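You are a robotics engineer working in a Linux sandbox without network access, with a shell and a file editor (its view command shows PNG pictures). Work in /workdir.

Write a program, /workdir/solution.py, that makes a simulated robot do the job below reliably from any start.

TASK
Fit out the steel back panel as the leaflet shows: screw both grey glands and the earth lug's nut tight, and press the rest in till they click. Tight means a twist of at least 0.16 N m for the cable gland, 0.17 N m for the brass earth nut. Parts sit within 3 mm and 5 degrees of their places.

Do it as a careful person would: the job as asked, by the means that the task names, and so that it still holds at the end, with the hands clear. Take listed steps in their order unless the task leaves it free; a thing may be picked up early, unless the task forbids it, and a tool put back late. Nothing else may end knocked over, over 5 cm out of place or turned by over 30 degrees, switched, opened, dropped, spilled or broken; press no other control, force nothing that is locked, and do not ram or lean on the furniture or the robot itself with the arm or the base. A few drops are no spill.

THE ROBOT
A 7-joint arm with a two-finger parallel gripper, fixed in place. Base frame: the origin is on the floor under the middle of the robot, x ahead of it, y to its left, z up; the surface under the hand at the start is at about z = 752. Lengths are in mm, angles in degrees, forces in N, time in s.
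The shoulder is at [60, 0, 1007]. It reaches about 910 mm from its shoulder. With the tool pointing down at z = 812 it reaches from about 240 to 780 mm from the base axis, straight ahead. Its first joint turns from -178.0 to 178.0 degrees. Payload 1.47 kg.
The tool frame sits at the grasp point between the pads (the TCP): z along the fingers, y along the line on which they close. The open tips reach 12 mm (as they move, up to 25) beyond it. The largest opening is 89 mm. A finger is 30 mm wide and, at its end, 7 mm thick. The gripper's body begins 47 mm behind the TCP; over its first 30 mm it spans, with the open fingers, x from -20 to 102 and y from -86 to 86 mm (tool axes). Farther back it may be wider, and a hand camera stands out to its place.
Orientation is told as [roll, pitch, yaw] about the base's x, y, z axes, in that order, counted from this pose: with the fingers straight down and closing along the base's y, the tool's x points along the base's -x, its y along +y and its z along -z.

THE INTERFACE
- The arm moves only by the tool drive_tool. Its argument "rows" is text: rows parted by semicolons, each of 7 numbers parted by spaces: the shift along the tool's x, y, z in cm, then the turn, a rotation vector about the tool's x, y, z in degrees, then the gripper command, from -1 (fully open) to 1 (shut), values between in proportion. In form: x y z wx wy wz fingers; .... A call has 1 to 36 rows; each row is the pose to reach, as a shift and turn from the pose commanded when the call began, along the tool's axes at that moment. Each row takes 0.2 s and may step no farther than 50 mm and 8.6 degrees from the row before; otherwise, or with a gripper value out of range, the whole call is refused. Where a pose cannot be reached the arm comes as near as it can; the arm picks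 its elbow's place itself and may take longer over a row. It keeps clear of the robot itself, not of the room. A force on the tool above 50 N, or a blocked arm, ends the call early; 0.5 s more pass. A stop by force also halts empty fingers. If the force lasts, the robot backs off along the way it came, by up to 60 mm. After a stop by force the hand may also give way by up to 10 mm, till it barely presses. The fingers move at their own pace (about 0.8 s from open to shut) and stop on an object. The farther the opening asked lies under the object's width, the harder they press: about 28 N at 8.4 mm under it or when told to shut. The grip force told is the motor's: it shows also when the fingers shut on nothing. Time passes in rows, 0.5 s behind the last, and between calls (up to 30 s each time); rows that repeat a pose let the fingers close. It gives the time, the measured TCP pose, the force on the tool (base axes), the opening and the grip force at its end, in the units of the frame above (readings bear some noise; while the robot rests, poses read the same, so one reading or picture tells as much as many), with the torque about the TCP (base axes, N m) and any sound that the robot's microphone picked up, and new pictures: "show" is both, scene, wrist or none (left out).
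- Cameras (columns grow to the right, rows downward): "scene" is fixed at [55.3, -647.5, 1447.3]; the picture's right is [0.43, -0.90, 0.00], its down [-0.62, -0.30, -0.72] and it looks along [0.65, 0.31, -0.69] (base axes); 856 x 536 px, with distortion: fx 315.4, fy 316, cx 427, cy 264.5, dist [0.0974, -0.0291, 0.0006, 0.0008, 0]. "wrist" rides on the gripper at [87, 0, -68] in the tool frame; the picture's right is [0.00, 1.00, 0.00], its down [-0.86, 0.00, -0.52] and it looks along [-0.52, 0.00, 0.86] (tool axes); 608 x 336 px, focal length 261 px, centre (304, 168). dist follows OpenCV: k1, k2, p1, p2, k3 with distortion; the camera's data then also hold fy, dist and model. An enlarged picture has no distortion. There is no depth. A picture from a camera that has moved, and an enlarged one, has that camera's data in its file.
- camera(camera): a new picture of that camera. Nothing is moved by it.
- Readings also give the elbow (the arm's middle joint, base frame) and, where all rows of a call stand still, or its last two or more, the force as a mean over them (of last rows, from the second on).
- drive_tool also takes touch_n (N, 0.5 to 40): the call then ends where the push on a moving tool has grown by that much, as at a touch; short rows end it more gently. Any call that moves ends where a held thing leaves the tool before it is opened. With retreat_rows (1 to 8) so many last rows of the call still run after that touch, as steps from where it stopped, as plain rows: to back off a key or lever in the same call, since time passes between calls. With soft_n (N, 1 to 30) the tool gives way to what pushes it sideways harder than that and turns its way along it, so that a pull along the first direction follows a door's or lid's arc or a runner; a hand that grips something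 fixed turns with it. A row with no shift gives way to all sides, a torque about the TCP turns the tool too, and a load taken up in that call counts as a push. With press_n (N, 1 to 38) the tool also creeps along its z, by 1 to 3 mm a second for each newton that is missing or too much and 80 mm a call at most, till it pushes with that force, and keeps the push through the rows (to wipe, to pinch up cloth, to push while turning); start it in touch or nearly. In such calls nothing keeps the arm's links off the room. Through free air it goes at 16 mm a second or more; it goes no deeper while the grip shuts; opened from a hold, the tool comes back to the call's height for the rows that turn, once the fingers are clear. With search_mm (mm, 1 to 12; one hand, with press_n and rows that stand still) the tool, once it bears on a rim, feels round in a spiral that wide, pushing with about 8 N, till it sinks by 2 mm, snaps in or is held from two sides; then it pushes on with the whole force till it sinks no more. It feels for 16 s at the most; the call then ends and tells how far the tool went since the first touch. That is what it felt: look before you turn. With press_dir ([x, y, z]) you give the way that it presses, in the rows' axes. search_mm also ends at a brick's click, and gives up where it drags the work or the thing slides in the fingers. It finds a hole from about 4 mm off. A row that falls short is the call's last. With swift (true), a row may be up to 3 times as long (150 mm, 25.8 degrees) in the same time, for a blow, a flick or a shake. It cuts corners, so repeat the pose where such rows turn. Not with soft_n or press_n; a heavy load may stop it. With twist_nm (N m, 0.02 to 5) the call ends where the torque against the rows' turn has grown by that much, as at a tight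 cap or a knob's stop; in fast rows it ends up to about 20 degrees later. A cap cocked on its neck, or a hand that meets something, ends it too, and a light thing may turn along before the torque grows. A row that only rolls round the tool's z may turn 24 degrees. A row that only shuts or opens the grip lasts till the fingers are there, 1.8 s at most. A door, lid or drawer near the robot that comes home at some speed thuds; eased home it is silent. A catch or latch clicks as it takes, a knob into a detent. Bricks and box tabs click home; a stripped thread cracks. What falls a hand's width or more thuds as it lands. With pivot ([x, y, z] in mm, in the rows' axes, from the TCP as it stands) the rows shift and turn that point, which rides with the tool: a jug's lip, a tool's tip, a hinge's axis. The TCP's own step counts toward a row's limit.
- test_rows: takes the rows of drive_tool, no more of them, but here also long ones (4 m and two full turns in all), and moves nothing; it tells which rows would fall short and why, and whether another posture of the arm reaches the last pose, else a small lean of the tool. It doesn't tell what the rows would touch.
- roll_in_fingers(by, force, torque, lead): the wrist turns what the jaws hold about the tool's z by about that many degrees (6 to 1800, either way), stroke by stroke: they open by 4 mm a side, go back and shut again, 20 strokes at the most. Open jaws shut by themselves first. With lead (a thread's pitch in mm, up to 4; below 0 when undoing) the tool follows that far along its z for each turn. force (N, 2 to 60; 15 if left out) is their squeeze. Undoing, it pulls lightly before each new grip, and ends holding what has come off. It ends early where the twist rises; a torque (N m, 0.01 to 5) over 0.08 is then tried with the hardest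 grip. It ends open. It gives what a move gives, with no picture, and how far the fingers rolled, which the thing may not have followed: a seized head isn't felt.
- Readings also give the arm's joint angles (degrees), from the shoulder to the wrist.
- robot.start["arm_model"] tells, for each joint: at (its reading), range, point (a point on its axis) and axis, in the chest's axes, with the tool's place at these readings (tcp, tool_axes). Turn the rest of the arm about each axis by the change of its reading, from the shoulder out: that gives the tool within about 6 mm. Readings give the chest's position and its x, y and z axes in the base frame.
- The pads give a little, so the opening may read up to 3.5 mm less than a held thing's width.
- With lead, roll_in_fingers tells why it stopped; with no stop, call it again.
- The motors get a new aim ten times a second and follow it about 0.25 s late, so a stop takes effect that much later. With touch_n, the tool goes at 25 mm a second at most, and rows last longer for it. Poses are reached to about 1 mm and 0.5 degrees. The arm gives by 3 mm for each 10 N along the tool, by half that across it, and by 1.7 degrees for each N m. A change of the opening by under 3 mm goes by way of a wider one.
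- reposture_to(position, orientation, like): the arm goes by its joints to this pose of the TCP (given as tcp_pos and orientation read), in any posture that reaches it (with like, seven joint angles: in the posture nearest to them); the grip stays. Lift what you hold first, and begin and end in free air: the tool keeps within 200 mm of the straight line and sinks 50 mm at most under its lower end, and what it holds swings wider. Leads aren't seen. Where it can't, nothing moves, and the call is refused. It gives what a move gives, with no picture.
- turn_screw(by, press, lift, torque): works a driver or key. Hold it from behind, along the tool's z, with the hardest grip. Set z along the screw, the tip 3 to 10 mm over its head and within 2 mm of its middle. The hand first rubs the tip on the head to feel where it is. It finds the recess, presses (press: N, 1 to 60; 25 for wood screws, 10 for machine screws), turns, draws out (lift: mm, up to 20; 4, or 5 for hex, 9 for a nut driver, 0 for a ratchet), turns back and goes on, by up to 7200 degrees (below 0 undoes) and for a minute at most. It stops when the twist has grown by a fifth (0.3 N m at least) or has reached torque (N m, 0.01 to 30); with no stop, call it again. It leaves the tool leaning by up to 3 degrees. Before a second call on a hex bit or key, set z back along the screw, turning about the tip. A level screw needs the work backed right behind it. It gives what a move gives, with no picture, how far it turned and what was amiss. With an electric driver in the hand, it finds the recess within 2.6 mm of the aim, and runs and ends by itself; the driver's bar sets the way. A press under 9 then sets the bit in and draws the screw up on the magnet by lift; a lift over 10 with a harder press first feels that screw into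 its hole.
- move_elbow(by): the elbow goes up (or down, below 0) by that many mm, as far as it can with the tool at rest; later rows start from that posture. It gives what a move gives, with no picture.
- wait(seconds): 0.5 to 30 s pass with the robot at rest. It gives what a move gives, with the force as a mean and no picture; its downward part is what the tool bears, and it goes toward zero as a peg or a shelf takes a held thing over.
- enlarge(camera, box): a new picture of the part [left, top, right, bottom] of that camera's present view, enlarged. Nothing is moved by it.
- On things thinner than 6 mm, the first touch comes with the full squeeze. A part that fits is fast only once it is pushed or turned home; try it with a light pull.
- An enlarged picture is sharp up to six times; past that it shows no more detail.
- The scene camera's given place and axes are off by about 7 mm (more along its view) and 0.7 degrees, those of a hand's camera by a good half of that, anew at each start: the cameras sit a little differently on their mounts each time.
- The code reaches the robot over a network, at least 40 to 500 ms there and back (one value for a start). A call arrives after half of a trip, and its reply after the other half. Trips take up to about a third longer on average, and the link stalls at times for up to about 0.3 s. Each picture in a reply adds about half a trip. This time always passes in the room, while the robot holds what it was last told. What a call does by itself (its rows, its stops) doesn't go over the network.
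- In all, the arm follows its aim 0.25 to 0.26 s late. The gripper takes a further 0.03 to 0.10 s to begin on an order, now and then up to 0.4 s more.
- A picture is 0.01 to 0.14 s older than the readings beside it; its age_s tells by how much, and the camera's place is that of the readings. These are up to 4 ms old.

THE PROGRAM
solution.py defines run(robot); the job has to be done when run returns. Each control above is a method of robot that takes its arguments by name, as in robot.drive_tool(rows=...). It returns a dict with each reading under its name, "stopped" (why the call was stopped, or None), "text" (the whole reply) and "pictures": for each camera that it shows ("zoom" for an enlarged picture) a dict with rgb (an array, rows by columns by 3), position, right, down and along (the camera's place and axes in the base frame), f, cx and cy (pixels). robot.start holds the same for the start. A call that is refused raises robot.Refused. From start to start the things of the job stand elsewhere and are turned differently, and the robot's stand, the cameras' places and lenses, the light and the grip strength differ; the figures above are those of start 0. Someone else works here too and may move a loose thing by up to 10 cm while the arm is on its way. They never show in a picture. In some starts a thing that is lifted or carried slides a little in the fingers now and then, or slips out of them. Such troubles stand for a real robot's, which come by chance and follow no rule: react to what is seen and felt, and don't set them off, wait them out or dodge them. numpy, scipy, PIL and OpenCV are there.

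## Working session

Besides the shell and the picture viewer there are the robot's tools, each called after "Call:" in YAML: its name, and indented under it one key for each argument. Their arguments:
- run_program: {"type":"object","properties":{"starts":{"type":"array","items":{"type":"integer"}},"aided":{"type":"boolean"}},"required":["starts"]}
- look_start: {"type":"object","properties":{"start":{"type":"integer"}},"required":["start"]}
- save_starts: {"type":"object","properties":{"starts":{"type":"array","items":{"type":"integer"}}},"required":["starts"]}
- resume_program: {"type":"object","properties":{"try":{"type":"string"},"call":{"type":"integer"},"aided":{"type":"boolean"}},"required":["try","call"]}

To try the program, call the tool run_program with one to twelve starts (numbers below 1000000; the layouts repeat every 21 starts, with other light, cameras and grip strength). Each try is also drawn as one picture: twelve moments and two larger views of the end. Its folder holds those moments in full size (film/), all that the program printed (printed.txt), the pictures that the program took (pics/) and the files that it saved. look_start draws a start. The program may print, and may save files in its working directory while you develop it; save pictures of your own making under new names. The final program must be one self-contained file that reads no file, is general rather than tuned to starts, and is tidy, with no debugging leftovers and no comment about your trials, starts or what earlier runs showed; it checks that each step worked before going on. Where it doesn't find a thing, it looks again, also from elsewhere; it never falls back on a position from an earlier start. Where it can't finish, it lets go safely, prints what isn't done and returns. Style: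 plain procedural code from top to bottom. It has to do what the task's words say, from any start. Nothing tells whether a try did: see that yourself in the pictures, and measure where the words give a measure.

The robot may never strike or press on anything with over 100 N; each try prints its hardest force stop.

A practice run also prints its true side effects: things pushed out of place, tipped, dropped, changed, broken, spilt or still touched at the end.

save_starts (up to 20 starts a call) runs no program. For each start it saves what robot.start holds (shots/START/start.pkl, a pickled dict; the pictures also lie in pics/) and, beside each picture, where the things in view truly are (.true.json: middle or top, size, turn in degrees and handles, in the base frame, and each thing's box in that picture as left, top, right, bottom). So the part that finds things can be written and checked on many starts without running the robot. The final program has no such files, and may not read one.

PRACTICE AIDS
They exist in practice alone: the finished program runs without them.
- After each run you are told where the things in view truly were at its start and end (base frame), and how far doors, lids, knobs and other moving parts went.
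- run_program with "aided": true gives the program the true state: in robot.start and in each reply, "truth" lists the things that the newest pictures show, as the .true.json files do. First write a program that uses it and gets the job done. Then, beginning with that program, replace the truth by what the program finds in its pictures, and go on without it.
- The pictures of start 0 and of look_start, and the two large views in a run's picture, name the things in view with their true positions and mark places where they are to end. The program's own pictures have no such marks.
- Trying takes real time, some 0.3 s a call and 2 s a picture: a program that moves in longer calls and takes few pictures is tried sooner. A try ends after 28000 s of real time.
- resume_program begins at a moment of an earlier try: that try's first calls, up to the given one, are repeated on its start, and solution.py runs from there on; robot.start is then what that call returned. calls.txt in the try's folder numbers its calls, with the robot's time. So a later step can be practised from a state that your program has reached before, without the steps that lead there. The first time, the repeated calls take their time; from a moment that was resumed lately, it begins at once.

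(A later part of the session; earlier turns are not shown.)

Call:
run_program:
  starts: [3,4,9,12,14,16,18,19]
  aided: true

```text
start 3: the program ran to its end; ended at 2561 s after 1488 calls; force stops 0; side effects: none; picture: runs/019_start3/film.png
truly, at the start (base frame, mm): earth lug middle [519.0, -390.0, 767.0], turned -89.0 degrees; rubber buffer middle [253.0, 13.0, 750.0], turned 119.0 degrees; rubber buffer middle [297.0, 353.0, 750.0], turned -133.0 degrees; rubber buffer middle [574.0, 350.0, 750.0], turned -7.0 degrees; rubber buffer middle [578.0, 109.0, 750.0], turned 85.0 degrees; stepped grommet middle [274.0, -62.0, 752.0], turned -74.0 degrees; stepped grommet middle [486.0, 354.0, 752.0], turned -145.0 degrees; stepped grommet middle [252.0, 142.0, 752.0], turned 70.0 degrees; cable clip middle [252.0, -236.0, 751.0], turned 170.0 degrees; cable clip middle [643.0, -397.0, 751.0], turned -139.0 degrees; cable clip middle [266.0, -133.0, 751.0], turned 157.0 degrees; vent grille middle [621.0, 214.0, 748.0], turned 99.0 degrees; green signal lamp middle [540.0, -320.0, 759.0], turned -79.0 degrees; red signal lamp middle [588.0, -517.0, 754.0], turned -78.0 degrees; cable gland middle [248.0, -447.0, 758.0], turned 54.0 degrees; cable gland middle [445.0, -544.0, 753.0], turned 18.0 degrees
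truly, at the end (base frame, mm): earth lug middle [425.0, 40.0, 774.0], turned -90.0 degrees; rubber buffer middle [481.0, 343.0, 753.0], turned -138.0 degrees; rubber buffer middle [342.0, -268.0, 773.0], turned 124.0 degrees; rubber buffer middle [508.0, 68.0, 773.0], turned -42.0 degrees; rubber buffer middle [508.0, -268.0, 773.0], turned 137.0 degrees; stepped grommet middle [363.0, 15.0, 776.0], turned 2.0 degrees; stepped grommet middle [363.0, -85.0, 776.0], turned 40.0 degrees; stepped grommet middle [363.0, -35.0, 776.0], turned -31.0 degrees; cable clip middle [425.0, -120.0, 774.0], turned 90.0 degrees; cable clip middle [425.0, -175.0, 774.0], turned -90.0 degrees; cable clip middle [425.0, -230.0, 774.0], turned 90.0 degrees; vent grille middle [477.0, -30.0, 772.0], turned -90.0 degrees; green signal lamp middle [487.0, -140.0, 775.0], turned -6.0 degrees; red signal lamp middle [487.0, -195.0, 775.0], turned 54.0 degrees; cable gland middle [363.0, -148.0, 780.0], turned 121.0 degrees; cable gland middle [363.0, -212.0, 780.0], turned 179.0 degrees
Not done: buffer

start 4: the program ran to its end; ended at 6387 s after 3673 calls; force stops 0; side effects: none; picture: runs/019_start4/film.png
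truly, at the start (base frame, mm): earth lug middle [620.0, -233.0, 767.0], turned -90.0 degrees; rubber buffer middle [353.0, 86.0, 750.0], turned 169.0 degrees; rubber buffer middle [343.0, 207.0, 750.0], turned -72.0 degrees; rubber buffer middle [369.0, 497.0, 750.0], turned 110.0 degrees; rubber buffer middle [530.0, 488.0, 750.0], turned -94.0 degrees; stepped grommet middle [574.0, 503.0, 752.0], turned 180.0 degrees; stepped grommet middle [341.0, 277.0, 752.0], turned 124.0 degrees; stepped grommet middle [607.0, 382.0, 755.0], turned 123.0 degrees; cable clip middle [374.0, -326.0, 748.0], turned 128.0 degrees; cable clip middle [381.0, -188.0, 751.0], turned 135.0 degrees; cable clip middle [474.0, -385.0, 751.0], turned 61.0 degrees; vent grille middle [751.0, 322.0, 748.0], turned 67.0 degrees; green signal lamp middle [708.0, -303.0, 754.0], turned -66.0 degrees; red signal lamp middle [355.0, 44.0, 754.0], turned -122.0 degrees; cable gland middle [672.0, 7.0, 758.0], turned 16.0 degrees; cable gland middle [588.0, -385.0, 753.0], turned -9.0 degrees
truly, at the end (base frame, mm): earth lug middle [620.0, -233.0, 767.0], turned -90.0 degrees; rubber buffer middle [353.0, 86.0, 750.0], turned 169.0 degrees; rubber buffer middle [343.0, 207.0, 750.0], turned -72.0 degrees; rubber buffer middle [369.0, 497.0, 750.0], turned 110.0 degrees; rubber buffer middle [530.0, 488.0, 750.0], turned -94.0 degrees; stepped grommet middle [463.0, 115.0, 776.0], turned -151.0 degrees; stepped grommet middle [463.0, 165.0, 776.0], turned 139.0 degrees; stepped grommet middle [463.0, 65.0, 776.0], turned 150.0 degrees; cable clip middle [525.0, -25.0, 774.0], turned 90.0 degrees; cable clip middle [525.0, 30.0, 774.0], turned -90.0 degrees; cable clip middle [525.0,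 -80.0, 774.0], turned 90.0 degrees; vent grille middle [577.0, 120.0, 772.0], turned 90.0 degrees; green signal lamp middle [587.0, 10.0, 775.0], turned -153.0 degrees; red signal lamp middle [355.0, 44.0, 754.0], turned -122.0 degrees; cable gland middle [463.0, 2.0, 780.0], turned -120.0 degrees; cable gland middle [463.0, -62.0, 780.0], turned -180.0 degrees
Not done: red lamp, lug, nut, buffer, buffer, buffer, buffer

start 9: the program ran to its end; ended at 2300 s after 1282 calls; force stops 0; side effects: none; picture: runs/019_start9/film.png
truly, at the start (base frame, mm): earth lug middle [670.0, -83.0, 767.0], turned -90.0 degrees; rubber buffer middle [709.0, 427.0, 751.0], turned 17.0 degrees; rubber buffer middle [659.0, 526.0, 753.0], turned 139.0 degrees; rubber buffer middle [735.0, 264.0, 751.0], turned -59.0 degrees; rubber buffer middle [435.0, 350.0, 750.0], turned -74.0 degrees; stepped grommet middle [424.0, 570.0, 752.0], turned 9.0 degrees; stepped grommet middle [449.0, 642.0, 752.0], turned -171.0 degrees; stepped grommet middle [436.0, 248.0, 752.0], turned -94.0 degrees; cable clip middle [720.0, -32.0, 751.0], turned -175.0 degrees; cable clip middle [484.0, -21.0, 751.0], turned 0.0 degrees; cable clip middle [439.0, -53.0, 752.0], turned 130.0 degrees; vent grille middle [798.0, 445.0, 748.0], turned -133.0 degrees; green signal lamp middle [382.0, -124.0, 754.0], turned -72.0 degrees; red signal lamp middle [395.0, -189.0, 754.0], turned 26.0 degrees; cable gland middle [407.0, 142.0, 758.0], turned 23.0 degrees; cable gland middle [401.0, 75.0, 758.0], turned 142.0 degrees
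truly, at the end (base frame, mm): earth lug middle [576.0, 341.0, 774.0], turned -90.0 degrees; rubber buffer middle [658.0, 32.0, 773.0], turned -92.0 degrees; rubber buffer middle [658.0, 368.0, 773.0], turned 137.0 degrees; rubber buffer middle [735.0, 264.0, 751.0], turned -59.0 degrees; rubber buffer middle [492.0, 32.0, 773.0], turned -88.0 degrees; stepped grommet middle [513.0, 265.0, 776.0], turned 91.0 degrees; stepped grommet middle [513.0, 215.0, 776.0], turned 165.0 degrees; stepped grommet middle [513.0, 315.0, 776.0], turned -39.0 degrees; cable clip middle [575.0, 125.0, 774.0], turned 90.0 degrees; cable clip middle [575.0, 180.0, 774.0], turned -90.0 degrees; cable clip middle [575.0, 70.0, 774.0], turned -90.0 degrees; vent grille middle [627.0, 270.0, 772.0], turned 90.0 degrees; green signal lamp middle [637.0, 160.0, 775.0], turned -34.0 degrees; red signal lamp middle [637.0, 105.0, 775.0], turned 77.0 degrees; cable gland middle [513.0, 88.0, 780.0], turned 0.0 degrees; cable gland middle [513.0, 152.0, 780.0], turned 120.0 degrees
Not done: buffer

start 12: the program ran to its end; ended at 2369 s after 1149 calls; force stops 0; side effects: none; picture: runs/019_start12/film.png
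truly, at the start (base frame, mm): earth lug middle [238.0, -568.0, 767.0], turned -135.0 degrees; rubber buffer middle [664.0, -113.0, 753.0], turned 180.0 degrees; rubber buffer middle [676.0, -257.0, 750.0], turned -63.0 degrees; rubber buffer middle [736.0, -34.0, 750.0], turned 108.0 degrees; rubber buffer middle [536.0, 122.0, 750.0], turned 65.0 degrees; stepped grommet middle [535.0, -391.0, 752.0], turned -174.0 degrees; stepped grommet middle [484.0, 60.0, 752.0], turned 32.0 degrees; stepped grommet middle [625.0, -294.0, 752.0], turned 180.0 degrees; cable clip middle [128.0, -293.0, 751.0], turned -115.0 degrees; cable clip middle [406.0, -480.0, 748.0], turned 40.0 degrees; cable clip middle [28.0, -578.0, 751.0], turned 109.0 degrees; vent grille middle [682.0, 51.0, 748.0], turned -157.0 degrees; green signal lamp middle [-15.0, -553.0, 754.0], turned -145.0 degrees; red signal lamp middle [368.0, -653.0, 754.0], turned 69.0 degrees; cable gland middle [213.0, -205.0, 758.0], turned 50.0 degrees; cable gland middle [143.0, -697.0, 758.0], turned -98.0 degrees
truly, at the end (base frame, mm): earth lug middle [471.0, -201.0, 774.0], turned -135.0 degrees; rubber buffer middle [311.0, -478.0, 772.0], turned -99.0 degrees; rubber buffer middle [194.0, -361.0, 773.0], turned -149.0 degrees; rubber buffer middle [549.0, -240.0, 773.0], turned 72.0 degrees; rubber buffer middle [431.0, -123.0, 773.0], turned 40.0 degrees; stepped grommet middle [373.0, -211.0, 776.0], turned -176.0 degrees; stepped grommet middle [409.0, -175.0, 776.0], turned 45.0 degrees; stepped grommet middle [338.0, -246.0, 776.0], turned 129.0 degrees; cable clip middle [279.0, -392.0, 774.0], turned -135.0 degrees; cable clip middle [318.0, -353.0, 774.0], turned -135.0 degrees; cable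 clip middle [357.0, -315.0, 774.0], turned 45.0 degrees; vent grille middle [458.0, -288.0, 772.0], turned -135.0 degrees; green signal lamp middle [387.0, -373.0, 775.0], turned 137.0 degrees; red signal lamp middle [348.0, -411.0, 775.0], turned 72.0 degrees; cable gland middle [248.0, -336.0, 780.0], turned 135.0 degrees; cable gland middle [294.0, -291.0, 780.0], turned 15.0 degrees
The panel is fitted out.

start 14: the program ran to its end; ended at 1801 s after 810 calls; force stops 0; side effects: none; picture: runs/019_start14/film.png
truly, at the start (base frame, mm): earth lug middle [520.0, 17.0, 767.0], turned -90.0 degrees; rubber buffer middle [601.0, 616.0, 750.0], turned -138.0 degrees; rubber buffer middle [242.0, 512.0, 750.0], turned 138.0 degrees; rubber buffer middle [260.0, 398.0, 750.0], turned 59.0 degrees; rubber buffer middle [259.0, 596.0, 750.0], turned 153.0 degrees; stepped grommet middle [590.0, 510.0, 752.0], turned 127.0 degrees; stepped grommet middle [395.0, 559.0, 761.0], turned -90.0 degrees; stepped grommet middle [580.0, 443.0, 752.0], turned 16.0 degrees; cable clip middle [264.0, -78.0, 751.0], turned -165.0 degrees; cable clip middle [240.0, 217.0, 751.0], turned -36.0 degrees; cable clip middle [375.0, -118.0, 751.0], turned 65.0 degrees; green signal lamp middle [621.0, 6.0, 754.0], turned -10.0 degrees; red signal lamp middle [588.0, 142.0, 754.0], turned -11.0 degrees; cable gland middle [583.0, 323.0, 753.0], turned -97.0 degrees; cable gland middle [562.0, 228.0, 758.0], turned 68.0 degrees; brass earth nut middle [505.0, 81.0, 755.0], turned 176.0 degrees
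truly, at the end (base frame, mm): rubber buffer middle [242.0, 512.0, 750.0], turned 138.0 degrees; rubber buffer middle [260.0, 398.0, 750.0], turned 59.0 degrees; rubber buffer middle [259.0, 596.0, 750.0], turned 153.0 degrees; stepped grommet middle [363.0, 315.0, 776.0], turned 167.0 degrees; stepped grommet middle [363.0, 415.0, 776.0], turned -91.0 degrees; stepped grommet middle [363.0, 365.0, 776.0], turned 41.0 degrees; cable clip middle [425.0, 170.0, 774.0], turned -90.0 degrees; cable clip middle [425.0, 225.0, 774.0], turned -90.0 degrees; cable clip middle [425.0, 280.0, 774.0], turned 90.0 degrees; vent grille middle [352.0, 795.0, 748.0], turned -32.0 degrees; red signal lamp middle [588.0, 142.0, 754.0], turned -11.0 degrees; cable gland middle [363.0, 188.0, 780.0], turned -179.0 degrees; cable gland middle [363.0, 252.0, 780.0], turned 2.0 degrees; slotted corner post middle [325.0, 1121.0, 798.0], turned -90.0 degrees
Not done: grille, green lamp, red lamp, lug, nut, buffer, buffer, buffer, buffer

start 16: the program ran to its end; ended at 1932 s after 831 calls; force stops 0; side effects: none; picture: runs/019_start16/film.png
truly, at the start (base frame, mm): earth lug middle [639.0, 238.0, 767.0], turned -45.0 degrees; rubber buffer middle [218.0, 646.0, 753.0], turned -116.0 degrees; rubber buffer middle [247.0, 564.0, 757.0], turned 118.0 degrees; rubber buffer middle [134.0, 366.0, 750.0], turned 88.0 degrees; rubber buffer middle [-33.0, 594.0, 750.0], turned -61.0 degrees; stepped grommet middle [7.0, 485.0, 752.0], turned 179.0 degrees; stepped grommet middle [173.0, 783.0, 752.0], turned 16.0 degrees; stepped grommet middle [413.0, 527.0, 752.0], turned -154.0 degrees; cable clip middle [663.0, 41.0, 751.0], turned -22.0 degrees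; cable clip middle [375.0, 155.0, 751.0], turned 118.0 degrees; cable clip middle [496.0, 12.0, 751.0], turned 90.0 degrees; vent grille middle [299.0, 749.0, 748.0], turned 147.0 degrees; green signal lamp middle [786.0, 104.0, 754.0], turned 51.0 degrees; red signal lamp middle [694.0, 308.0, 754.0], turned 152.0 degrees; cable gland middle [551.0, -44.0, 753.0], turned -130.0 degrees; cable gland middle [302.0, 224.0, 758.0], turned 72.0 degrees
truly, at the end (base frame, mm): earth lug middle [272.0, 471.0, 774.0], turned -45.0 degrees; rubber buffer middle [549.0, 311.0, 773.0], turned -141.0 degrees; rubber buffer middle [194.0, 431.0, 773.0], turned 63.0 degrees; rubber buffer middle [311.0, 549.0, 773.0], turned 49.0 degrees; rubber buffer middle [431.0, 194.0, 773.0], turned -130.0 degrees; stepped grommet middle [317.0, 338.0, 776.0], turned 141.0 degrees; stepped grommet middle [281.0, 373.0, 776.0], turned 49.0 degrees; stepped grommet middle [246.0, 409.0, 776.0], turned -100.0 degrees; cable clip middle [463.0, 279.0, 774.0], turned -45.0 degrees; cable clip middle [385.0, 357.0, 774.0], turned -45.0 degrees; cable clip middle [424.0, 318.0, 774.0], turned -45.0 degrees; vent grille middle [358.0, 458.0, 772.0], turned 135.0 degrees; green signal lamp middle [443.0, 387.0, 775.0], turned 81.0 degrees; red signal lamp middle [482.0, 348.0, 775.0], turned 165.0 degrees; cable gland middle [406.0, 248.0, 780.0], turned -15.0 degrees; cable gland middle [361.0, 294.0, 780.0], turned -115.0 degrees
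The panel is fitted out.

start 18: the program ran to its end; ended at 2354 s after 1077 calls; force stops 0; side effects: none; picture: runs/019_start18/film.png
truly, at the start (base frame, mm): earth lug middle [620.0, -133.0, 767.0], turned -90.0 degrees; rubber buffer middle [347.0, 439.0, 750.0], turned 64.0 degrees; rubber buffer middle [608.0, 587.0, 750.0], turned 145.0 degrees; rubber buffer middle [497.0, 416.0, 758.0], turned 36.0 degrees; rubber buffer middle [703.0, 507.0, 750.0], turned -131.0 degrees; stepped grommet middle [356.0, 353.0, 752.0], turned -154.0 degrees; stepped grommet middle [473.0, 612.0, 752.0], turned 106.0 degrees; stepped grommet middle [346.0, 218.0, 752.0], turned -153.0 degrees; cable clip middle [471.0, -351.0, 751.0], turned 39.0 degrees; cable clip middle [686.0, -261.0, 751.0], turned -79.0 degrees; cable clip middle [436.0, -285.0, 751.0], turned 27.0 degrees; vent grille middle [610.0, 485.0, 757.0], turned -90.0 degrees; green signal lamp middle [530.0, -300.0, 754.0], turned 94.0 degrees; red signal lamp middle [677.0, -102.0, 751.0], turned -90.0 degrees; cable gland middle [640.0, -302.0, 758.0], turned 94.0 degrees; cable gland middle [690.0, 137.0, 758.0], turned -47.0 degrees
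truly, at the end (base frame, mm): earth lug middle [526.0, 291.0, 774.0], turned -90.0 degrees; rubber buffer middle [442.0, -18.0, 773.0], turned 12.0 degrees; rubber buffer middle [608.0, -18.0, 773.0], turned 94.0 degrees; rubber buffer middle [442.0, 318.0, 773.0], turned 37.0 degrees; rubber buffer middle [608.0, 318.0, 773.0], turned -165.0 degrees; stepped grommet middle [463.0, 215.0, 776.0], turned -149.0 degrees; stepped grommet middle [463.0, 165.0, 776.0], turned 63.0 degrees; stepped grommet middle [463.0, 265.0, 776.0], turned -150.0 degrees; cable clip middle [525.0, 20.0, 774.0], turned 90.0 degrees; cable clip middle [525.0, 75.0, 774.0], turned -90.0 degrees; cable clip middle [525.0, 130.0, 774.0], turned 90.0 degrees; vent grille middle [577.0, 220.0, 772.0], turned -90.0 degrees; green signal lamp middle [587.0, 110.0, 775.0], turned 135.0 degrees; red signal lamp middle [587.0, 55.0, 775.0], turned 143.0 degrees; cable gland middle [463.0, 102.0, 780.0], turned 179.0 degrees; cable gland middle [463.0, 38.0, 780.0], turned -120.0 degrees
The panel is fitted out.

start 19: the program ran to its end; ended at 1653 s after 896 calls; force stops 0; side effects: none; picture: runs/019_start19/film.png
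truly, at the start (base frame, mm): earth lug middle [670.0, -233.0, 767.0], turned -90.0 degrees; rubber buffer middle [744.0, 207.0, 750.0], turned -154.0 degrees; rubber buffer middle [596.0, 460.0, 751.0], turned 20.0 degrees; rubber buffer middle [395.0, 330.0, 750.0], turned -19.0 degrees; rubber buffer middle [606.0, 530.0, 750.0], turned 113.0 degrees; stepped grommet middle [392.0, 257.0, 752.0], turned -23.0 degrees; stepped grommet middle [396.0, 442.0, 752.0], turned 93.0 degrees; stepped grommet middle [605.0, 310.0, 761.0], turned -90.0 degrees; cable clip middle [524.0, -382.0, 748.0], turned -170.0 degrees; cable clip middle [513.0, -170.0, 753.0], turned 180.0 degrees; cable clip middle [701.0, -382.0, 751.0], turned -129.0 degrees; vent grille middle [660.0, 385.0, 757.0], turned -90.0 degrees; green signal lamp middle [729.0, -156.0, 754.0], turned 71.0 degrees; red signal lamp middle [408.0, 50.0, 754.0], turned -7.0 degrees; cable gland middle [412.0, -102.0, 758.0], turned -35.0 degrees; cable gland middle [740.0, -5.0, 758.0], turned -157.0 degrees
truly, at the end (base frame, mm): earth lug middle [575.0, 191.0, 774.0], turned -90.0 degrees; rubber buffer middle [658.0, 218.0, 773.0], turned 141.0 degrees; rubber buffer middle [492.0, -118.0, 773.0], turned -72.0 degrees; rubber buffer middle [492.0, 218.0, 773.0], turned -29.0 degrees; rubber buffer middle [658.0, -118.0, 773.0], turned 77.0 degrees; stepped grommet middle [513.0, 115.0, 776.0], turned -6.0 degrees; stepped grommet middle [513.0, 65.0, 776.0], turned 56.0 degrees; stepped grommet middle [513.0, 165.0, 776.0], turned -70.0 degrees; cable clip middle [575.0, -25.0, 774.0], turned 90.0 degrees; cable clip middle [575.0, 30.0, 774.0], turned -90.0 degrees; cable clip middle [575.0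, -80.0, 774.0], turned 90.0 degrees; vent grille middle [627.0, 120.0, 772.0], turned -90.0 degrees; green signal lamp middle [637.0, 10.0, 775.0], turned 76.0 degrees; red signal lamp middle [637.0, -45.0, 775.0], turned -11.0 degrees; cable gland middle [513.0, 2.0, 780.0], turned -1.0 degrees; cable gland middle [513.0, -62.0, 780.0], turned 180.0 degrees
The panel is fitted out.
```

```bash
cd /workdir; tail -100 /tmp/mem.log | awk 'NR%8==0'; sort -k2 -n /tmp/mem.log | tail -1; cut -c1-200 runs/019_start3/log.txt | grep -v -E "^[0-9]+ (press|depth|at grasp|last look|gripped|roll|lowered)" | tail -90
```

```text
2280 REFUSED it found no way there; nothing moved [  23.   57.    0.   72.   44.   96. -141.]
2280 TRAVEL STOP [-431.   65.   67.] None
2280 REFUSED it found no way there; nothing moved [  23.   56.    0.   72.   44.   96. -141.]
2280 TRAVEL STOP [-431.   65.   67.] None
2280 REFUSED it found no way there; nothing moved [  22.   54.    0.   72.   44.   97. -140.]
2280 TRAVEL STOP [-431.   65.   67.] None
2280 REFUSED it found no way there; nothing moved [  22.   52.    0.   73.   44.   99. -139.]
2280 TRAVEL STOP [-431.   65.   67.] None
2280 REFUSED it found no way there; nothing moved [  22.   50.    0.   73.   44.  100. -137.]
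2280 TRAVEL STOP [-431.   65.   67.] None
2280 PUT HERE False
2303 inspect black 0.59 -> buffer 0.58 [-443.3   54.    12.8] t90 3 truth rubber buffer e[ 0.5 -0.5 -0.6] t90
2303 --- grasp buffer direct False lean 60 tool 30 x -6 open 37 rest 0
2326 REFUSED it found no way there; nothing moved [  23.   58.    0.   71.   44.   95. -142.]
2326 TRAVEL STOP [-429.   64.   67.] None
2326 REFUSED it found no way there; nothing moved [  23.   57.    0.   72.   44.   96. -141.]
2326 TRAVEL STOP [-429.   64.   67.] None
2326 REFUSED it found no way there; nothing moved [  23.   56.    0.   72.   44.   96. -141.]
2326 TRAVEL STOP [-429.   64.   67.] None
2326 REFUSED it found no way there; nothing moved [  23.   54.    0.   72.   44.   97. -140.]
2326 TRAVEL STOP [-429.   64.   67.] None
2326 REFUSED it found no way there; nothing moved [  22.   52.    0.   73.   44.   99. -139.]
2326 TRAVEL STOP [-429.   64.   67.] None
2326 REFUSED it found no way there; nothing moved [  22.   50.    0.   73.   44.  100. -137.]
2326 TRAVEL STOP [-429.   64.   67.] None
2326 PUT HERE False
2348 inspect black 0.58 -> buffer 0.57 [-443.    53.2   12.9] t91 3 truth rubber buffer e[-0.2 -0.8 -0.4] t90
2348 --- grasp buffer direct False lean 60 tool 30 x -6 open 37 rest 0
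2370 REFUSED it found no way there; nothing moved [  23.   58.    0.   71.   44.   95. -142.]
2370 TRAVEL STOP [-431.   65.   66.] None
2370 REFUSED it found no way there; nothing moved [  23.   57.    0.   72.   44.   96. -141.]
2370 TRAVEL STOP [-431.   65.   66.] None
2370 REFUSED it found no way there; nothing moved [  23.   56.    0.   72.   44.   96. -141.]
2370 TRAVEL STOP [-431.   65.   66.] None
2370 REFUSED it found no way there; nothing moved [  23.   54.    0.   73.   44.   97. -140.]
2370 TRAVEL STOP [-431.   65.   66.] None
2370 REFUSED it found no way there; nothing moved [  22.   52.    0.   73.   44.   98. -139.]
2370 TRAVEL STOP [-431.   65.   66.] None
2370 REFUSED it found no way there; nothing moved [  22.   50.    0.   73.   44.  100. -137.]
2370 TRAVEL STOP [-431.   65.   66.] None
2370 PUT HERE False
2391 inspect black 0.57 -> buffer 0.57 [-443.3   52.6   12.8] t91 3 truth rubber buffer e[ 0.2 -0.4 -0.5] t90
2391 --- grasp buffer direct False lean 60 tool 30 x -6 open 37 rest 0
2413 REFUSED it found no way there; nothing moved [  23.   58.    0.   71.   44.   95. -142.]
2413 TRAVEL STOP [-431.   63.   65.] None
2413 REFUSED it found no way there; nothing moved [  23.   57.    0.   72.   44.   96. -141.]
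2413 TRAVEL STOP [-431.   63.   65.] None
2413 REFUSED it found no way there; nothing moved [  23.   56.    0.   72.   44.   96. -141.]
2413 TRAVEL STOP [-431.   63.   65.] None
2413 REFUSED it found no way there; nothing moved [  23.   54.    0.   72.   44.   97. -140.]
2413 TRAVEL STOP [-431.   63.   65.] None
2413 REFUSED it found no way there; nothing moved [  22.   52.    0.   73.   44.   99. -139.]
2413 TRAVEL STOP [-431.   63.   65.] None
2413 REFUSED it found no way there; nothing moved [  22.   50.    0.   73.   44.  100. -137.]
2413 TRAVEL STOP [-431.   63.   65.] None
2413 PUT HERE False
2436 inspect black 0.57 -> buffer 0.58 [-442.8   53.    12.8] t91 3 truth rubber buffer e[ 0.5 -1.  -0.6] t90
2436 --- grasp buffer direct False lean 60 tool 30 x -6 open 37 rest 0
2458 REFUSED it found no way there; nothing moved [  23.   58.    0.   71.   44.   95. -142.]
2458 TRAVEL STOP [-430.   64.   67.] None
2458 REFUSED it found no way there; nothing moved [  23.   57.    0.   72.   44.   96. -141.]
2458 TRAVEL STOP [-430.   64.   67.] None
2458 REFUSED it found no way there; nothing moved [  23.   56.    0.   72.   44.   96. -141.]
2458 TRAVEL STOP [-430.   64.   67.] None
2458 REFUSED it found no way there; nothing moved [  23.   54.    0.   73.   44.   97. -140.]
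2458 TRAVEL STOP [-430.   64.   67.] None
2458 REFUSED it found no way there; nothing moved [  22.   52.    0.   73.   44.   98. -139.]
2458 TRAVEL STOP [-430.   64.   67.] None
2458 REFUSED it found no way there; nothing moved [  22.   50.    0.   73.   44.  100. -137.]
2458 TRAVEL STOP [-430.   64.   67.] None
2458 PUT HERE False
2480 inspect black 0.58 -> buffer 0.59 [-443.    53.9   12.8] t91 3 truth rubber buffer e[ 0.5 -0.7 -0.6] t90
2480 --- grasp buffer direct False lean 60 tool 30 x -6 open 37 rest 0
2502 REFUSED it found no way there; nothing moved [  23.   58.    0.   72.   44.   95. -142.]
2502 TRAVEL STOP [-432.   66.   67.] None
2502 REFUSED it found no way there; nothing moved [  23.   57.    0.   72.   44.   96. -141.]
2502 TRAVEL STOP [-432.   66.   67.] None
2502 REFUSED it found no way there; nothing moved [  23.   56.    0.   72.   44.   96. -141.]
2502 TRAVEL STOP [-432.   66.   67.] None
2502 REFUSED it found no way there; nothing moved [  23.   54.    0.   73.   44.   97. -140.]
2502 TRAVEL STOP [-432.   66.   67.] None
2502 REFUSED it found no way there; nothing moved [  23.   52.    0.   73.   44.   98. -139.]
2502 TRAVEL STOP [-432.   66.   67.] None
2502 REFUSED it found no way there; nothing moved [  22.   50.    0.   73.   44.  100. -137.]
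2502 TRAVEL STOP [-432.   66.   67.] None
2502 PUT HERE False
2525 inspect black 0.59 -> buffer 0.60 [-443.4   54.7   12.9] t91 3 truth rubber buffer e[ 0.3 -0.3 -0.4] t90
2525 --- grasp buffer direct False lean 60 tool 30 x -6 open 37 rest 0
2548 PUT HERE True
2561 heard ['snap', 'snap', 'snap', 'pop', 'snap', 'snap', 'snap', 'snap', 'snap', 'snap', 'snap', 'snap', 'snap', 'snap'] cpu 237tail: cannot open '/tmp/mem.log' for reading: No such file or directory
sort: cannot read: /tmp/mem.log: No such file or directory
```

```bash
cd /workdir && cut -c1-220 runs/019_start3/log.txt | grep -v -E "^[0-9]+ (at grasp|gripped|TRAVEL STOP)" | awk '$1<2270' | awk '{k=$2; if(k=="REFUSED" && last=="REFUSED") next; last=k; print}' | cut -c1-170
```

```text
40 origin [ 425.37 -100.74  739.66] mount [ 3.75  1.42  3.54 -0.25  0.14  0.01] yaw 179.97
82 SURVEY black:1.45/54@-320,196 black:1.34/44@-336,86 blue:1.10/29@-454,60 blue:1.10/30@-242,-172 blue:1.09/30@-38,-150 white:1.08/28@444,20 white:0.94/22@298,218 white:
101 inspect white 1.08 -> gland 0.63 [443.9  20.   13.5] t93 3 truth cable gland e[ 0.1 -0.6  0.1] t93
101 --- grasp gland direct False lean 90 tool 0 x -5 open 40 rest 92
114 last look 0.75 [ 0.1 -0.3 -0. ]
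130 hold 0.59 [-0.1 -0.3  0.6] -2.5 truth cable gland e[ 0.2 -0.6  0. ] t95
136 put [ 443. -137.   16.] [-0.2 -1.1 -0.9] [-0.7, -1.1, 0.7] False
150 inspect white 0.63 -> gland 0.59 [ 460.7 -141.5   13.5] t93 3 truth cable gland e[ 0.7 -0.4  0.2] t93
150 --- grasp gland direct False lean 60 tool 41 x 6 open 36 rest 0
164 last look 0.69 [-0.  -0.2  0. ]
191 hold 0.58 [-1.  -0.6  0.3] -2.6 truth cable gland e[ 0.2 -0.3  0.3] t3
196 put [ 460. -142.    0.] [-0.4 -0.3  2.2] [0.3, 0.2, 0.5] True
212 inspect white 0.59 -> gland 0.56 [ 460.2 -141.6   18.6] t0 3 truth cable gland e[ 0.6 -0.9  0.2] t0
212 --- grasp gland direct True lean 0 tool 0 x -0 open 42 rest 0
222 last look 0.68 [-0.2  0.1  0. ]
238 hold 0.56 [-1.2 -0.   0.4] 0.2 truth cable gland e[ 0.1  0.4 -0.9] t0
245 lowered [ 0.1 -0.5  5.2] 7.8 [3.1, -0.7, -0.1]
306 roll [111.2 -61.9  66.5] ['fingers rolled: 1030.0', 'strokes: 7']
328 roll [111.2 -62.   66.5] ['fingers rolled: 41.0', 'strokes: 2', 'stopped: the twist at the wrist rose to the torque asked for']
339 roll [111.2 -61.8  66.6] ['fingers rolled: 1.0', 'strokes: 2', 'stopped: the twist at the wrist rose to the torque asked for']
341 seated? gland 0.28 [ 0.2 -0.   0. ] truth cable gland e[ 0.3 -0.7 -0.3] t0
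341 DONE gland
356 inspect white 0.94 -> clip 0.85 [296.6 217.7  11.1] t0 3 truth cable clip e[-0.1 -0.4 -0.3] t0
374 inspect white 0.94 -> clip 0.76 [  33.3 -159.3   11.1] t0 3 truth cable clip e[ 0.1 -1.  -0.2] t0
389 inspect white 0.90 -> gland 0.67 [ 346.6 -176.5   18.5] t0 3 truth cable gland e[ 0.7 -0.3  0.2] t0
389 --- grasp gland direct True lean 0 tool 0 x -0 open 42 rest 0
399 last look 0.66 [ 0.2 -0.2  0. ]
418 hold 0.55 [-0.9  0.3  0. ] 0.7 truth cable gland e[ 0.6  0.1 -0.4] t0
426 lowered [0.2 0.6 4.8] 7.8 [-0.7, 0.3, 0.4]
495 roll [ 47.9 -62.4  66.1] ['fingers rolled: 1041.0', 'strokes: 8', 'stopped: the twist at the wrist rose to the torque asked for']
506 roll [ 47.5 -62.2  66.2] ['fingers rolled: 0.0', 'strokes: 2', 'stopped: the twist at the wrist rose to the torque asked for']
508 seated? gland 0.24 [-0.1 -0.   0.1] truth cable gland e[ 0.4 -0.7 -0.3] t0
508 DONE gland
520 inspect blue 1.10 -> grommet 0.74 [-454.6   60.4   13.2] t0 3 truth stepped grommet e[-0.  -0.1  0.8] t0
520 --- grasp grommet direct True lean 0 tool 0 x 0 open 41 rest 0
526 last look 0.73 [-0.2 -0.   0. ]
542 LOST 0.1 [-15. -64. 103.] the held thing left the tool; the commanded pose is now the measured one
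582 SURVEY black:1.45/54@-306,198 black:1.34/44@-336,86 blue:1.10/30@-242,-172 blue:1.10/30@-38,-150 white:0.94/22@34,-160 white:0.94/20@296,218 black:0.93/23@-112,-172 g
600 inspect blue 1.98 -> grommet 0.59 [-15.5 -62.1  41.7] t56 3 truth stepped grommet e[ 0.3 -1.2 -0.6] t54
600 --- grasp grommet direct True lean 0 tool 56 x -10 open 41 rest 0
612 last look 0.67 [-0.1 -0.2 -0.1]
632 hold 0.48 [-1.2  0.3  2.3] -4.7 truth stepped grommet e[-0.5  0.1 -1. ] t2
639 press 12 3 [0.4, 0.3, 0.2] ['the tool went since the first touch: [-0.4, 0.6, -5.4]', 'heard: snap', 'stopped in row 5: it sank and bears again, or is held from two s
643 seated? grommet 0.73 [-0.4  0.3 -0.3] truth stepped grommet e[ 0.4 -0.7 -0.2] t0
643 DONE grommet
655 inspect blue 1.10 -> grommet 0.75 [-242.4 -173.3   13.4] t0 3 truth stepped grommet e[ 0.2 -0.3  1.1] t0
655 --- grasp grommet direct False lean 15 tool 15 x -0 open 41 rest 0
664 last look 0.73 [-0.1  0.  -0.1]
680 hold 0.42 [-0.7  0.3 -0.5] 0.6 truth stepped grommet e[-0.4 -1.2 -1.1] t5
686 put [-470.  -42.    0.] [ 0.   0.9 -0.6] [0.0, -0.7, 1.4] False
700 inspect blue 0.75 -> grommet 0.75 [-469.9  -40.7   13.4] t0 3 truth stepped grommet e[ 0.8 -0.9  1. ] t0
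700 --- grasp grommet direct True lean 0 tool 0 x 0 open 41 rest 0
708 last look 0.75 [-0.1  0.1  0. ]
726 hold 0.58 [-0.6 -0.3  0.2] -1.3 truth stepped grommet e[ 0.4  0.1 -1.7] t1
734 press 12 3 [1.1, 0.7, 1.2] ['the tool went since the first touch: [-1.2, 1.2, -6.4]', 'heard: snap', 'stopped in row 5: it sank and bears again, or is held from two s
738 seated? grommet 0.73 [-0.1  0.5 -0.9] truth stepped grommet e[ 0.4 -0.7 -0.2] t0
738 DONE grommet
748 inspect blue 1.10 -> grommet 0.73 [ -37.9 -150.9   13.1] t0 3 truth stepped grommet e[ 0.5 -0.8  0.8] t0
748 --- grasp grommet direct False lean 15 tool 15 x -0 open 41 rest 0
757 last look 0.75 [-0.3 -0.  -0. ]
776 hold 0.39 [-0.9  0.1 -0.3] -2.0 truth stepped grommet e[-0.5 -1.1 -0.4] t6
782 put [-470.  -42.    0.] [-0.3  0.3  0. ] [0.2, -0.1, -0.3] True
795 inspect blue 0.73 -> grommet 0.76 [-468.7  -41.1   13.3] t0 3 truth stepped grommet e[ 0.4 -1.   0.9] t0
795 --- grasp grommet direct True lean 0 tool 0 x 0 open 41 rest 0
803 last look 0.75 [-0.1  0.   0. ]
819 hold 0.49 [-1.6  0.2  0.4] 0.2 truth stepped grommet e[-0.4 -2.3 -1.2] t6
833 press 12 3 [-0.9, 1.4, 0.8] ['the tool went since the first touch: [-1.1, -2.1, -5.5]', 'stopped in row 5: it sank and bears again, or is held from two sides; the com
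833 depth [-1.4 -1.6 -0.9]
835 press 20 0 [-10.3, 4.1, 19.8] ['heard: snap']
838 depth [-1.6 -1.1 -1.4]
839 press 27 0 [-8.5, 0.1, 22.5] []
842 depth [-1.7 -1.1 -1.5]
854 press 25 0 [-8.9, 0.1, 22.9] ['heard: snap']
859 seated? grommet 0.71 [-0.3 -0.4 -0.3] truth stepped grommet e[ 0.4 -0.7 -0.2] t0
859 DONE grommet
870 inspect white 0.94 -> clip 0.66 [  33.2 -159.3   11. ] t0 3 truth cable clip e[ 0.1 -0.9 -0.4] t0
870 --- grasp clip direct False lean 15 tool 15 x 1 open 27 rest 0
882 last look 0.83 [ 0. -0.  0.]
902 hold 0.51 [-0.8  0.2 -0.4] -0.1 truth cable clip e[-0.  -0.4 -0.2] t0
908 put [-470.  -52.    0.] [-0.4  0.2  0. ] [-0.1, 0.0, 0.2] True
923 inspect white 0.66 -> clip 0.82 [-468.8  -52.9   10.8] t1 3 truth cable clip e[ 0.7 -0.9 -0.5] t0
923 --- grasp clip direct True lean 0 tool 0 x 0 open 27 rest 0
929 last look 0.83 [0.1 0.2 0.1]
949 hold 0.55 [ 0.6 -0.2  0.1] 0.4 truth cable clip e[ 0.4 -0.7 -0.9] t1
956 press 12 3 [0.0, -1.1, 0.5] ['the tool went since the first touch: [0.0, 0.5, -0.8]', 'heard: snap', 'stopped in row 5: it sank and bears again, or is held from two s
960 seated? clip 0.21 [-0.  -0.   0.3] truth cable clip e[ 0.3 -0.7 -0.8] t0
960 DONE clip
976 inspect white 0.94 -> clip 0.81 [296.8 217.6  11.1] t0 3 truth cable clip e[-0.1 -0.6 -0.2] t0
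976 --- grasp clip direct True lean 0 tool 0 x 0 open 27 rest 0
987 last look 0.84 [-0.2 -0.1  0. ]
1005 hold 0.54 [-0.  -0.1  0. ] 0.1 truth cable clip e[ 0.7 -0.8 -1. ] t1
1012 press 12 3 [-0.6, 0.0, 0.7] ['the tool went since the first touch: [0.0, 0.1, -0.6]', 'heard: snap', 'stopped in row 5: it sank and bears again, or is held from two 
1015 seated? clip 0.22 [-0.1  0.2  0.5] truth cable clip e[ 0.3 -0.7 -0.8] t0
1015 DONE clip
1026 inspect white 0.88 -> clip 0.80 [ 136.1 -172.7   10.9] t0 3 truth cable clip e[ 0.6 -0.8 -0.4] t0
1026 --- grasp clip direct True lean 0 tool 0 x 0 open 27 rest 0
1034 last look 0.55 [ 0.1  0.  -0. ]
1053 hold 0.53 [-0.4 -0.1  0.3] 0.7 truth cable clip e[-0.2 -0.2 -0.6] t1
1060 press 12 3 [-0.1, -0.3, 0.1] ['the tool went since the first touch: [0.3, -0.4, -0.7]', 'heard: snap', 'stopped in row 5: it sank and bears again, or is held from tw
1064 seated? clip 0.24 [-0.   0.1  0.5] truth cable clip e[ 0.4 -0.7 -0.8] t0
1064 DONE clip
1078 inspect black 1.45 -> grille 0.50 [-314.3  196.2    8.6] t0 3 truth vent grille e[ 0.7 -0.5  0.2] t0
1078 --- grasp grille direct True lean 0 tool 0 x 0 open 65 rest 0
1090 last look 0.49 [ 0.1 -0.4 -0.2]
1109 hold 0.58 [ 0.4 -0.5  0.5] -0.4 truth vent grille e[ 0.2 -0.2 -1.1] t1
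1116 press 12 3 [0.6, 1.1, 1.2] ['the tool went since the first touch: [-0.2, 0.5, -0.8]', 'heard: snap', 'stopped in row 5: it sank and bears again, or is held from two 
1119 seated? grille 0.79 [ 0.1  0.3 -0.3] truth vent grille e[ 0.4 -0.8 -0.8] t0
1119 DONE grille
1130 inspect green 0.91 -> green lamp 0.58 [219.6 115.2  19.1] t11 3 truth green signal lamp e[ 0.5 -0.4 -0.2] t11
1130 --- grasp green lamp direct True lean 0 tool 11 x 0 open 34 rest 0
1138 last look 0.66 [-0.2 -0.   0. ]
1156 hold 0.56 [-0.4  0.2 -0.1] 1.3 truth green signal lamp e[ 0.  -0.1  0.2] t2
1163 press 12 3 [-0.5, 0.0, 0.8] ['the tool went since the first touch: [-0.1, 0.3, -0.9]', 'heard: snap', 'stopped in row 5: it sank and bears again, or is held from two
1167 seated? green lamp 0.50 [-0.4  0.2 -0.2] truth green signal lamp e[ 0.4 -0.8 -0.2] t0
1167 DONE green lamp
1183 inspect red 0.91 -> red lamp 0.70 [417.3 163.2  15.2] t1 3 truth red signal lamp e[ 0.4 -1.2  0.9] t0
1183 --- grasp red lamp direct False lean 15 tool 15 x -0 open 34 rest 0
1193 last look 0.7 [-0.3 -0.   0. ]
1210 hold 0.57 [ 0.6 -0.2 -0.5] 2.5 truth red signal lamp e[ 0.9 -0.3 -0.2] t0
1216 put [ 450. -152.    0.] [ 1.2 -0.9 -0.3] [-0.5, 0.0, -0.1] False
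1231 inspect red 0.70 -> red lamp 0.69 [ 451.4 -150.4   15. ] t0 3 truth red signal lamp e[ 0.8 -0.1  0.7] t0
1231 --- grasp red lamp direct True lean 0 tool 0 x 0 open 34 rest 0
1238 last look 0.75 [ 0.  -0.1  0.1]
1255 hold 0.58 [-0.1  0.2  0.3] 1.3 truth red signal lamp e[-0.3  0.2 -0.2] t0
1262 press 12 3 [-0.1, 0.5, -0.3] ['the tool went since the first touch: [-0.4, 0.5, -8.0]', 'heard: snap', 'stopped in row 5: it sank and bears again, or is held from tw
1266 seated? red lamp 0.77 [-0.6  0.4  0.2] truth red signal lamp e[ 0.3 -0.8 -0.2] t0
1266 DONE red lamp
1278 inspect sleeve 0.50 -> lug 0.61 [289.7  93.7  27.9] t0 3 truth earth lug e[-0.1 -0.5  0.5] t0
1278 --- grasp lug direct True lean 0 tool 0 x 10 open 26 rest 0
1287 last look 0.68 [-0.2 -0.   0. ]
1303 hold 0.61 [-0.8  0.  -0.2] -0.2 truth earth lug e[ 0.5 -1.2 -0.2] t0
1318 lug [0. 0. 0.] [-0.1 -0.9 -0.6] [-0.6, 0.3, -0.5]
1321 seated? lug 0.58 [-0.5  0.   0.5] truth earth lug e[ 0.4 -0.1  0.1] t0
1321 DONE lug
1334 inspect brass 0.85 -> nut 0.60 [ 284.1 -150.3   10.5] t61 3 no truth
1334 --- grasp nut direct True lean 0 tool 61 x -4 open 35 rest 0
1344 last look 0.78 [0.4 0.1 0. ]
1365 hold 0.55 [-0.7  0.4  0.5] -0.5 no truth
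1372 lowered [ 0.6  0.7 14.2] 14.3 [1.0, -0.1, 0.1]
1382 press 9 3 [0.1, 0.3, 0.1] ['the tool went since the first touch: [-0.2, 0.4, -1.4]', 'stopped in row 5: it sank and bears again, or is held from two sides; the comma
1382 searched [-0.6  1.1  4.2]
1442 roll [-156.    -0.6   69.4] ['fingers rolled: 1060.0', 'strokes: 7']
1510 roll [-155.6   -0.9   65.7] ['fingers rolled: 1080.0', 'strokes: 7']
1531 roll [-155.7   -0.8   65.6] ['fingers rolled: 21.0', 'strokes: 2', 'stopped: the twist at the wrist rose to the torque asked for']
1546 roll [-156.    -0.7   65.4] ['fingers rolled: 80.0', 'strokes: 3']
1548 seated? nut 0.59 [ 0.1  0.  -0.5] truth earth lug e[ 0.4 14.3  6.4] t0
1548 DONE nut
1573 inspect black 1.34 -> grille 0.03 [-332.7   88.4   23. ] t10 5 no truth
1593 inspect black 0.93 -> buffer 0.65 [-112.6 -171.7   10.6] t3 3 truth rubber buffer e[ 0.8 -1.   0.3] t0
1593 --- grasp buffer direct False lean 30 tool 30 x 3 open 37 rest 0
1604 last look 0.63 [-0.4 -0.4 -0.1]
1620 hold 0.40 [-1.3  0.1 -0.5] -0.5 truth rubber buffer e[-0.9 -1.3 -0.5] t4
1626 put [-470.  -42.    0.] [-0.1  0.1  0.5] [-0.6, -0.3, 0.1] True
1640 inspect black 0.65 -> buffer 0.64 [-470.1  -40.3   10.6] t3 3 truth rubber buffer e[ 0.3 -0.6  0.2] t0
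1640 --- grasp buffer direct True lean 0 tool 0 x 0 open 37 rest 0
1646 last look 0.69 [-0.1  0.1 -0. ]
1662 LOST 0.0 [-177.  136.   86.] the held thing left the tool; the commanded pose is now the measured one
1703 SURVEY black:0.30/44@-336,86 black:0.91/23@-210,152 black:0.89/23@-450,148 black:0.85/22@-452,-128 black:0.81/20@-442,56 green:0.33/20@368,362 black:0.27/20@-164,-22
1719 inspect black 0.91 -> buffer 0.65 [-209.3  152.3   10.5] t3 3 truth rubber buffer e[-0.3 -0.5  0.2] t0
1719 --- grasp buffer direct True lean 0 tool 0 x 0 open 37 rest 0
1726 last look 0.63 [ 0.3  0.  -0.1]
1743 hold 0.53 [-1.1  0.4  0.3] 0.5 truth rubber buffer e[-0.4 -0.2 -1.8] t4
1751 press 12 3 [-0.3, 1.2, 0.6] ['the tool went since the first touch: [-0.4, 1.5, -6.7]', 'heard: snap', 'stopped in row 5: it sank and bears again, or is held from two
1754 seated? buffer 0.65 [-0.3  0.3 -1. ] truth rubber buffer e[ 0.3 -0.8 -0.7] t0
1754 DONE buffer
1768 inspect black 0.89 -> buffer 0.65 [-449.9  148.5   10.6] t2 3 truth rubber buffer e[ 0.1 -0.9  0.3] t0
1768 --- grasp buffer direct True lean 0 tool 0 x 0 open 37 rest 0
1776 last look 0.65 [-0.1 -0.  -0. ]
1792 hold 0.51 [-1.1  0.3  0.1] 0.5 truth rubber buffer e[-1.   0.2 -1.1] t3
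1804 press 12 3 [0.0, -0.2, 0.1] ['the tool went since the first touch: [-1.8, 0.5, -7.9]', 'heard: snap', 'stopped in row 5: it sank and bears again, or is held from two
1808 seated? buffer 0.67 [-0.3  0.1 -0.7] truth rubber buffer e[ 0.4 -0.8 -0.7] t0
1808 DONE buffer
1820 inspect black 0.85 -> buffer 0.62 [-453.2 -127.9   10.6] t2 3 truth rubber buffer e[ 0.6 -0.5  0.3] t0
1820 --- grasp buffer direct True lean 0 tool 0 x 0 open 37 rest 0
1826 last look 0.66 [-0.   0.2 -0.1]
1845 hold 0.49 [0.2 0.  2.3] 2.7 truth rubber buffer e[ 0.  -0.1 -0.7] t1
1852 press 12 3 [-0.2, -0.1, 0.3] ['the tool went since the first touch: [-0.6, 0.4, -6.0]', 'heard: snap', 'stopped in row 5: it sank and bears again, or is held from tw
1856 seated? buffer 0.63 [-0.   0.3 -0.7] truth rubber buffer e[ 0.3 -0.7 -0.7] t0
1856 DONE buffer
1870 inspect black 0.81 -> buffer 0.53 [-444.7   55.1   13.3] t92 3 truth rubber buffer e[ 0.7 -1.1 -0. ] t90
1870 --- grasp buffer direct False lean 60 tool 30 x -6 open 37 rest 0
1877 last look 0.62 [-0.2  0.4 -0.1]
1891 REFUSED it found no way there; nothing moved [  23.   58.    0.   71.   44.   95. -142.]
1891 PUT HERE False
1913 inspect black 0.53 -> buffer 0.59 [-443.4   54.4   13. ] t91 3 truth rubber buffer e[-0.1 -0.4 -0.3] t90
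1913 --- grasp buffer direct False lean 60 tool 30 x -6 open 37 rest 0
1921 last look 0.62 [ 0.1  0.1 -0.1]
1935 REFUSED it found no way there; nothing moved [  23.   58.    0.   71.   44.   95. -142.]
1935 PUT HERE False
1956 inspect black 0.59 -> buffer 0.60 [-444.2   54.    12.8] t91 3 truth rubber buffer e[ 0.5 -0.5 -0.5] t90
1956 --- grasp buffer direct False lean 60 tool 30 x -6 open 37 rest 0
1964 last look 0.65 [ 0.   0.4 -0.1]
1975 REFUSED it found no way there; nothing moved [  23.   58.    0.   71.   44.   95. -142.]
1975 PUT HERE False
1997 inspect black 0.60 -> buffer 0.59 [-444.5   54.3   12.8] t91 3 truth rubber buffer e[-0.1 -0.2 -0.5] t90
1997 --- grasp buffer direct False lean 60 tool 30 x -6 open 37 rest 0
2005 last look 0.64 [-0.   0.2 -0.1]
2019 PUT HERE True
2040 inspect black 0.59 -> buffer 0.58 [-442.6   55.5   12.7] t91 3 truth rubber buffer e[ 0.  -1.2 -0.7] t90
2040 --- grasp buffer direct False lean 60 tool 30 x -6 open 37 rest 0
2049 last look 0.61 [-0.1  0.8 -0.1]
2063 PUT HERE True
2084 inspect black 0.58 -> buffer 0.58 [-442.7   55.1   12.8] t91 3 truth rubber buffer e[ 0.7 -1.1 -0.5] t90
2084 --- grasp buffer direct False lean 60 tool 30 x -6 open 37 rest 0
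2092 last look 0.61 [-0.1  0.6 -0.1]
2106 REFUSED it found no way there; nothing moved [  23.   58.    0.   72.   44.   95. -142.]
2106 PUT HERE False
2128 inspect black 0.58 -> buffer 0.56 [-442.1   55.1   13. ] t91 3 truth rubber buffer e[ 0.7 -0.7 -0.3] t90
2128 --- grasp buffer direct False lean 60 tool 30 x -6 open 37 rest 0
2137 last look 0.59 [-0.2  0.2 -0.1]
2150 REFUSED it found no way there; nothing moved [  23.   58.    0.   71.   44.   95. -142.]
2150 PUT HERE False
2171 inspect black 0.56 -> buffer 0.59 [-443.5   54.    12.9] t91 3 truth rubber buffer e[ 0.6 -0.3 -0.4] t90
2171 --- grasp buffer direct False lean 60 tool 30 x -6 open 37 rest 0
2180 last look 0.6 [ 0.1  0.4 -0.1]
2193 PUT HERE True
2214 inspect black 0.59 -> buffer 0.57 [-443.8   53.4   12.8] t91 3 truth rubber buffer e[-0.1 -0.9 -0.5] t90
2214 --- grasp buffer direct False lean 60 tool 30 x -6 open 37 rest 0
2222 last look 0.62 [-0.1  0.4 -0.1]
2236 REFUSED it found no way there; nothing moved [  23.   58.    0.   71.   44.   95. -142.]
2236 PUT HERE False
2258 inspect black 0.57 -> buffer 0.59 [-443.5   53.6   13. ] t91 3 truth rubber buffer e[ 0.2 -0.3 -0.3] t90
2258 --- grasp buffer direct False lean 60 tool 30 x -6 open 37 rest 0
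2267 last look 0.63 [ 0.3 -0.2 -0.1]
```

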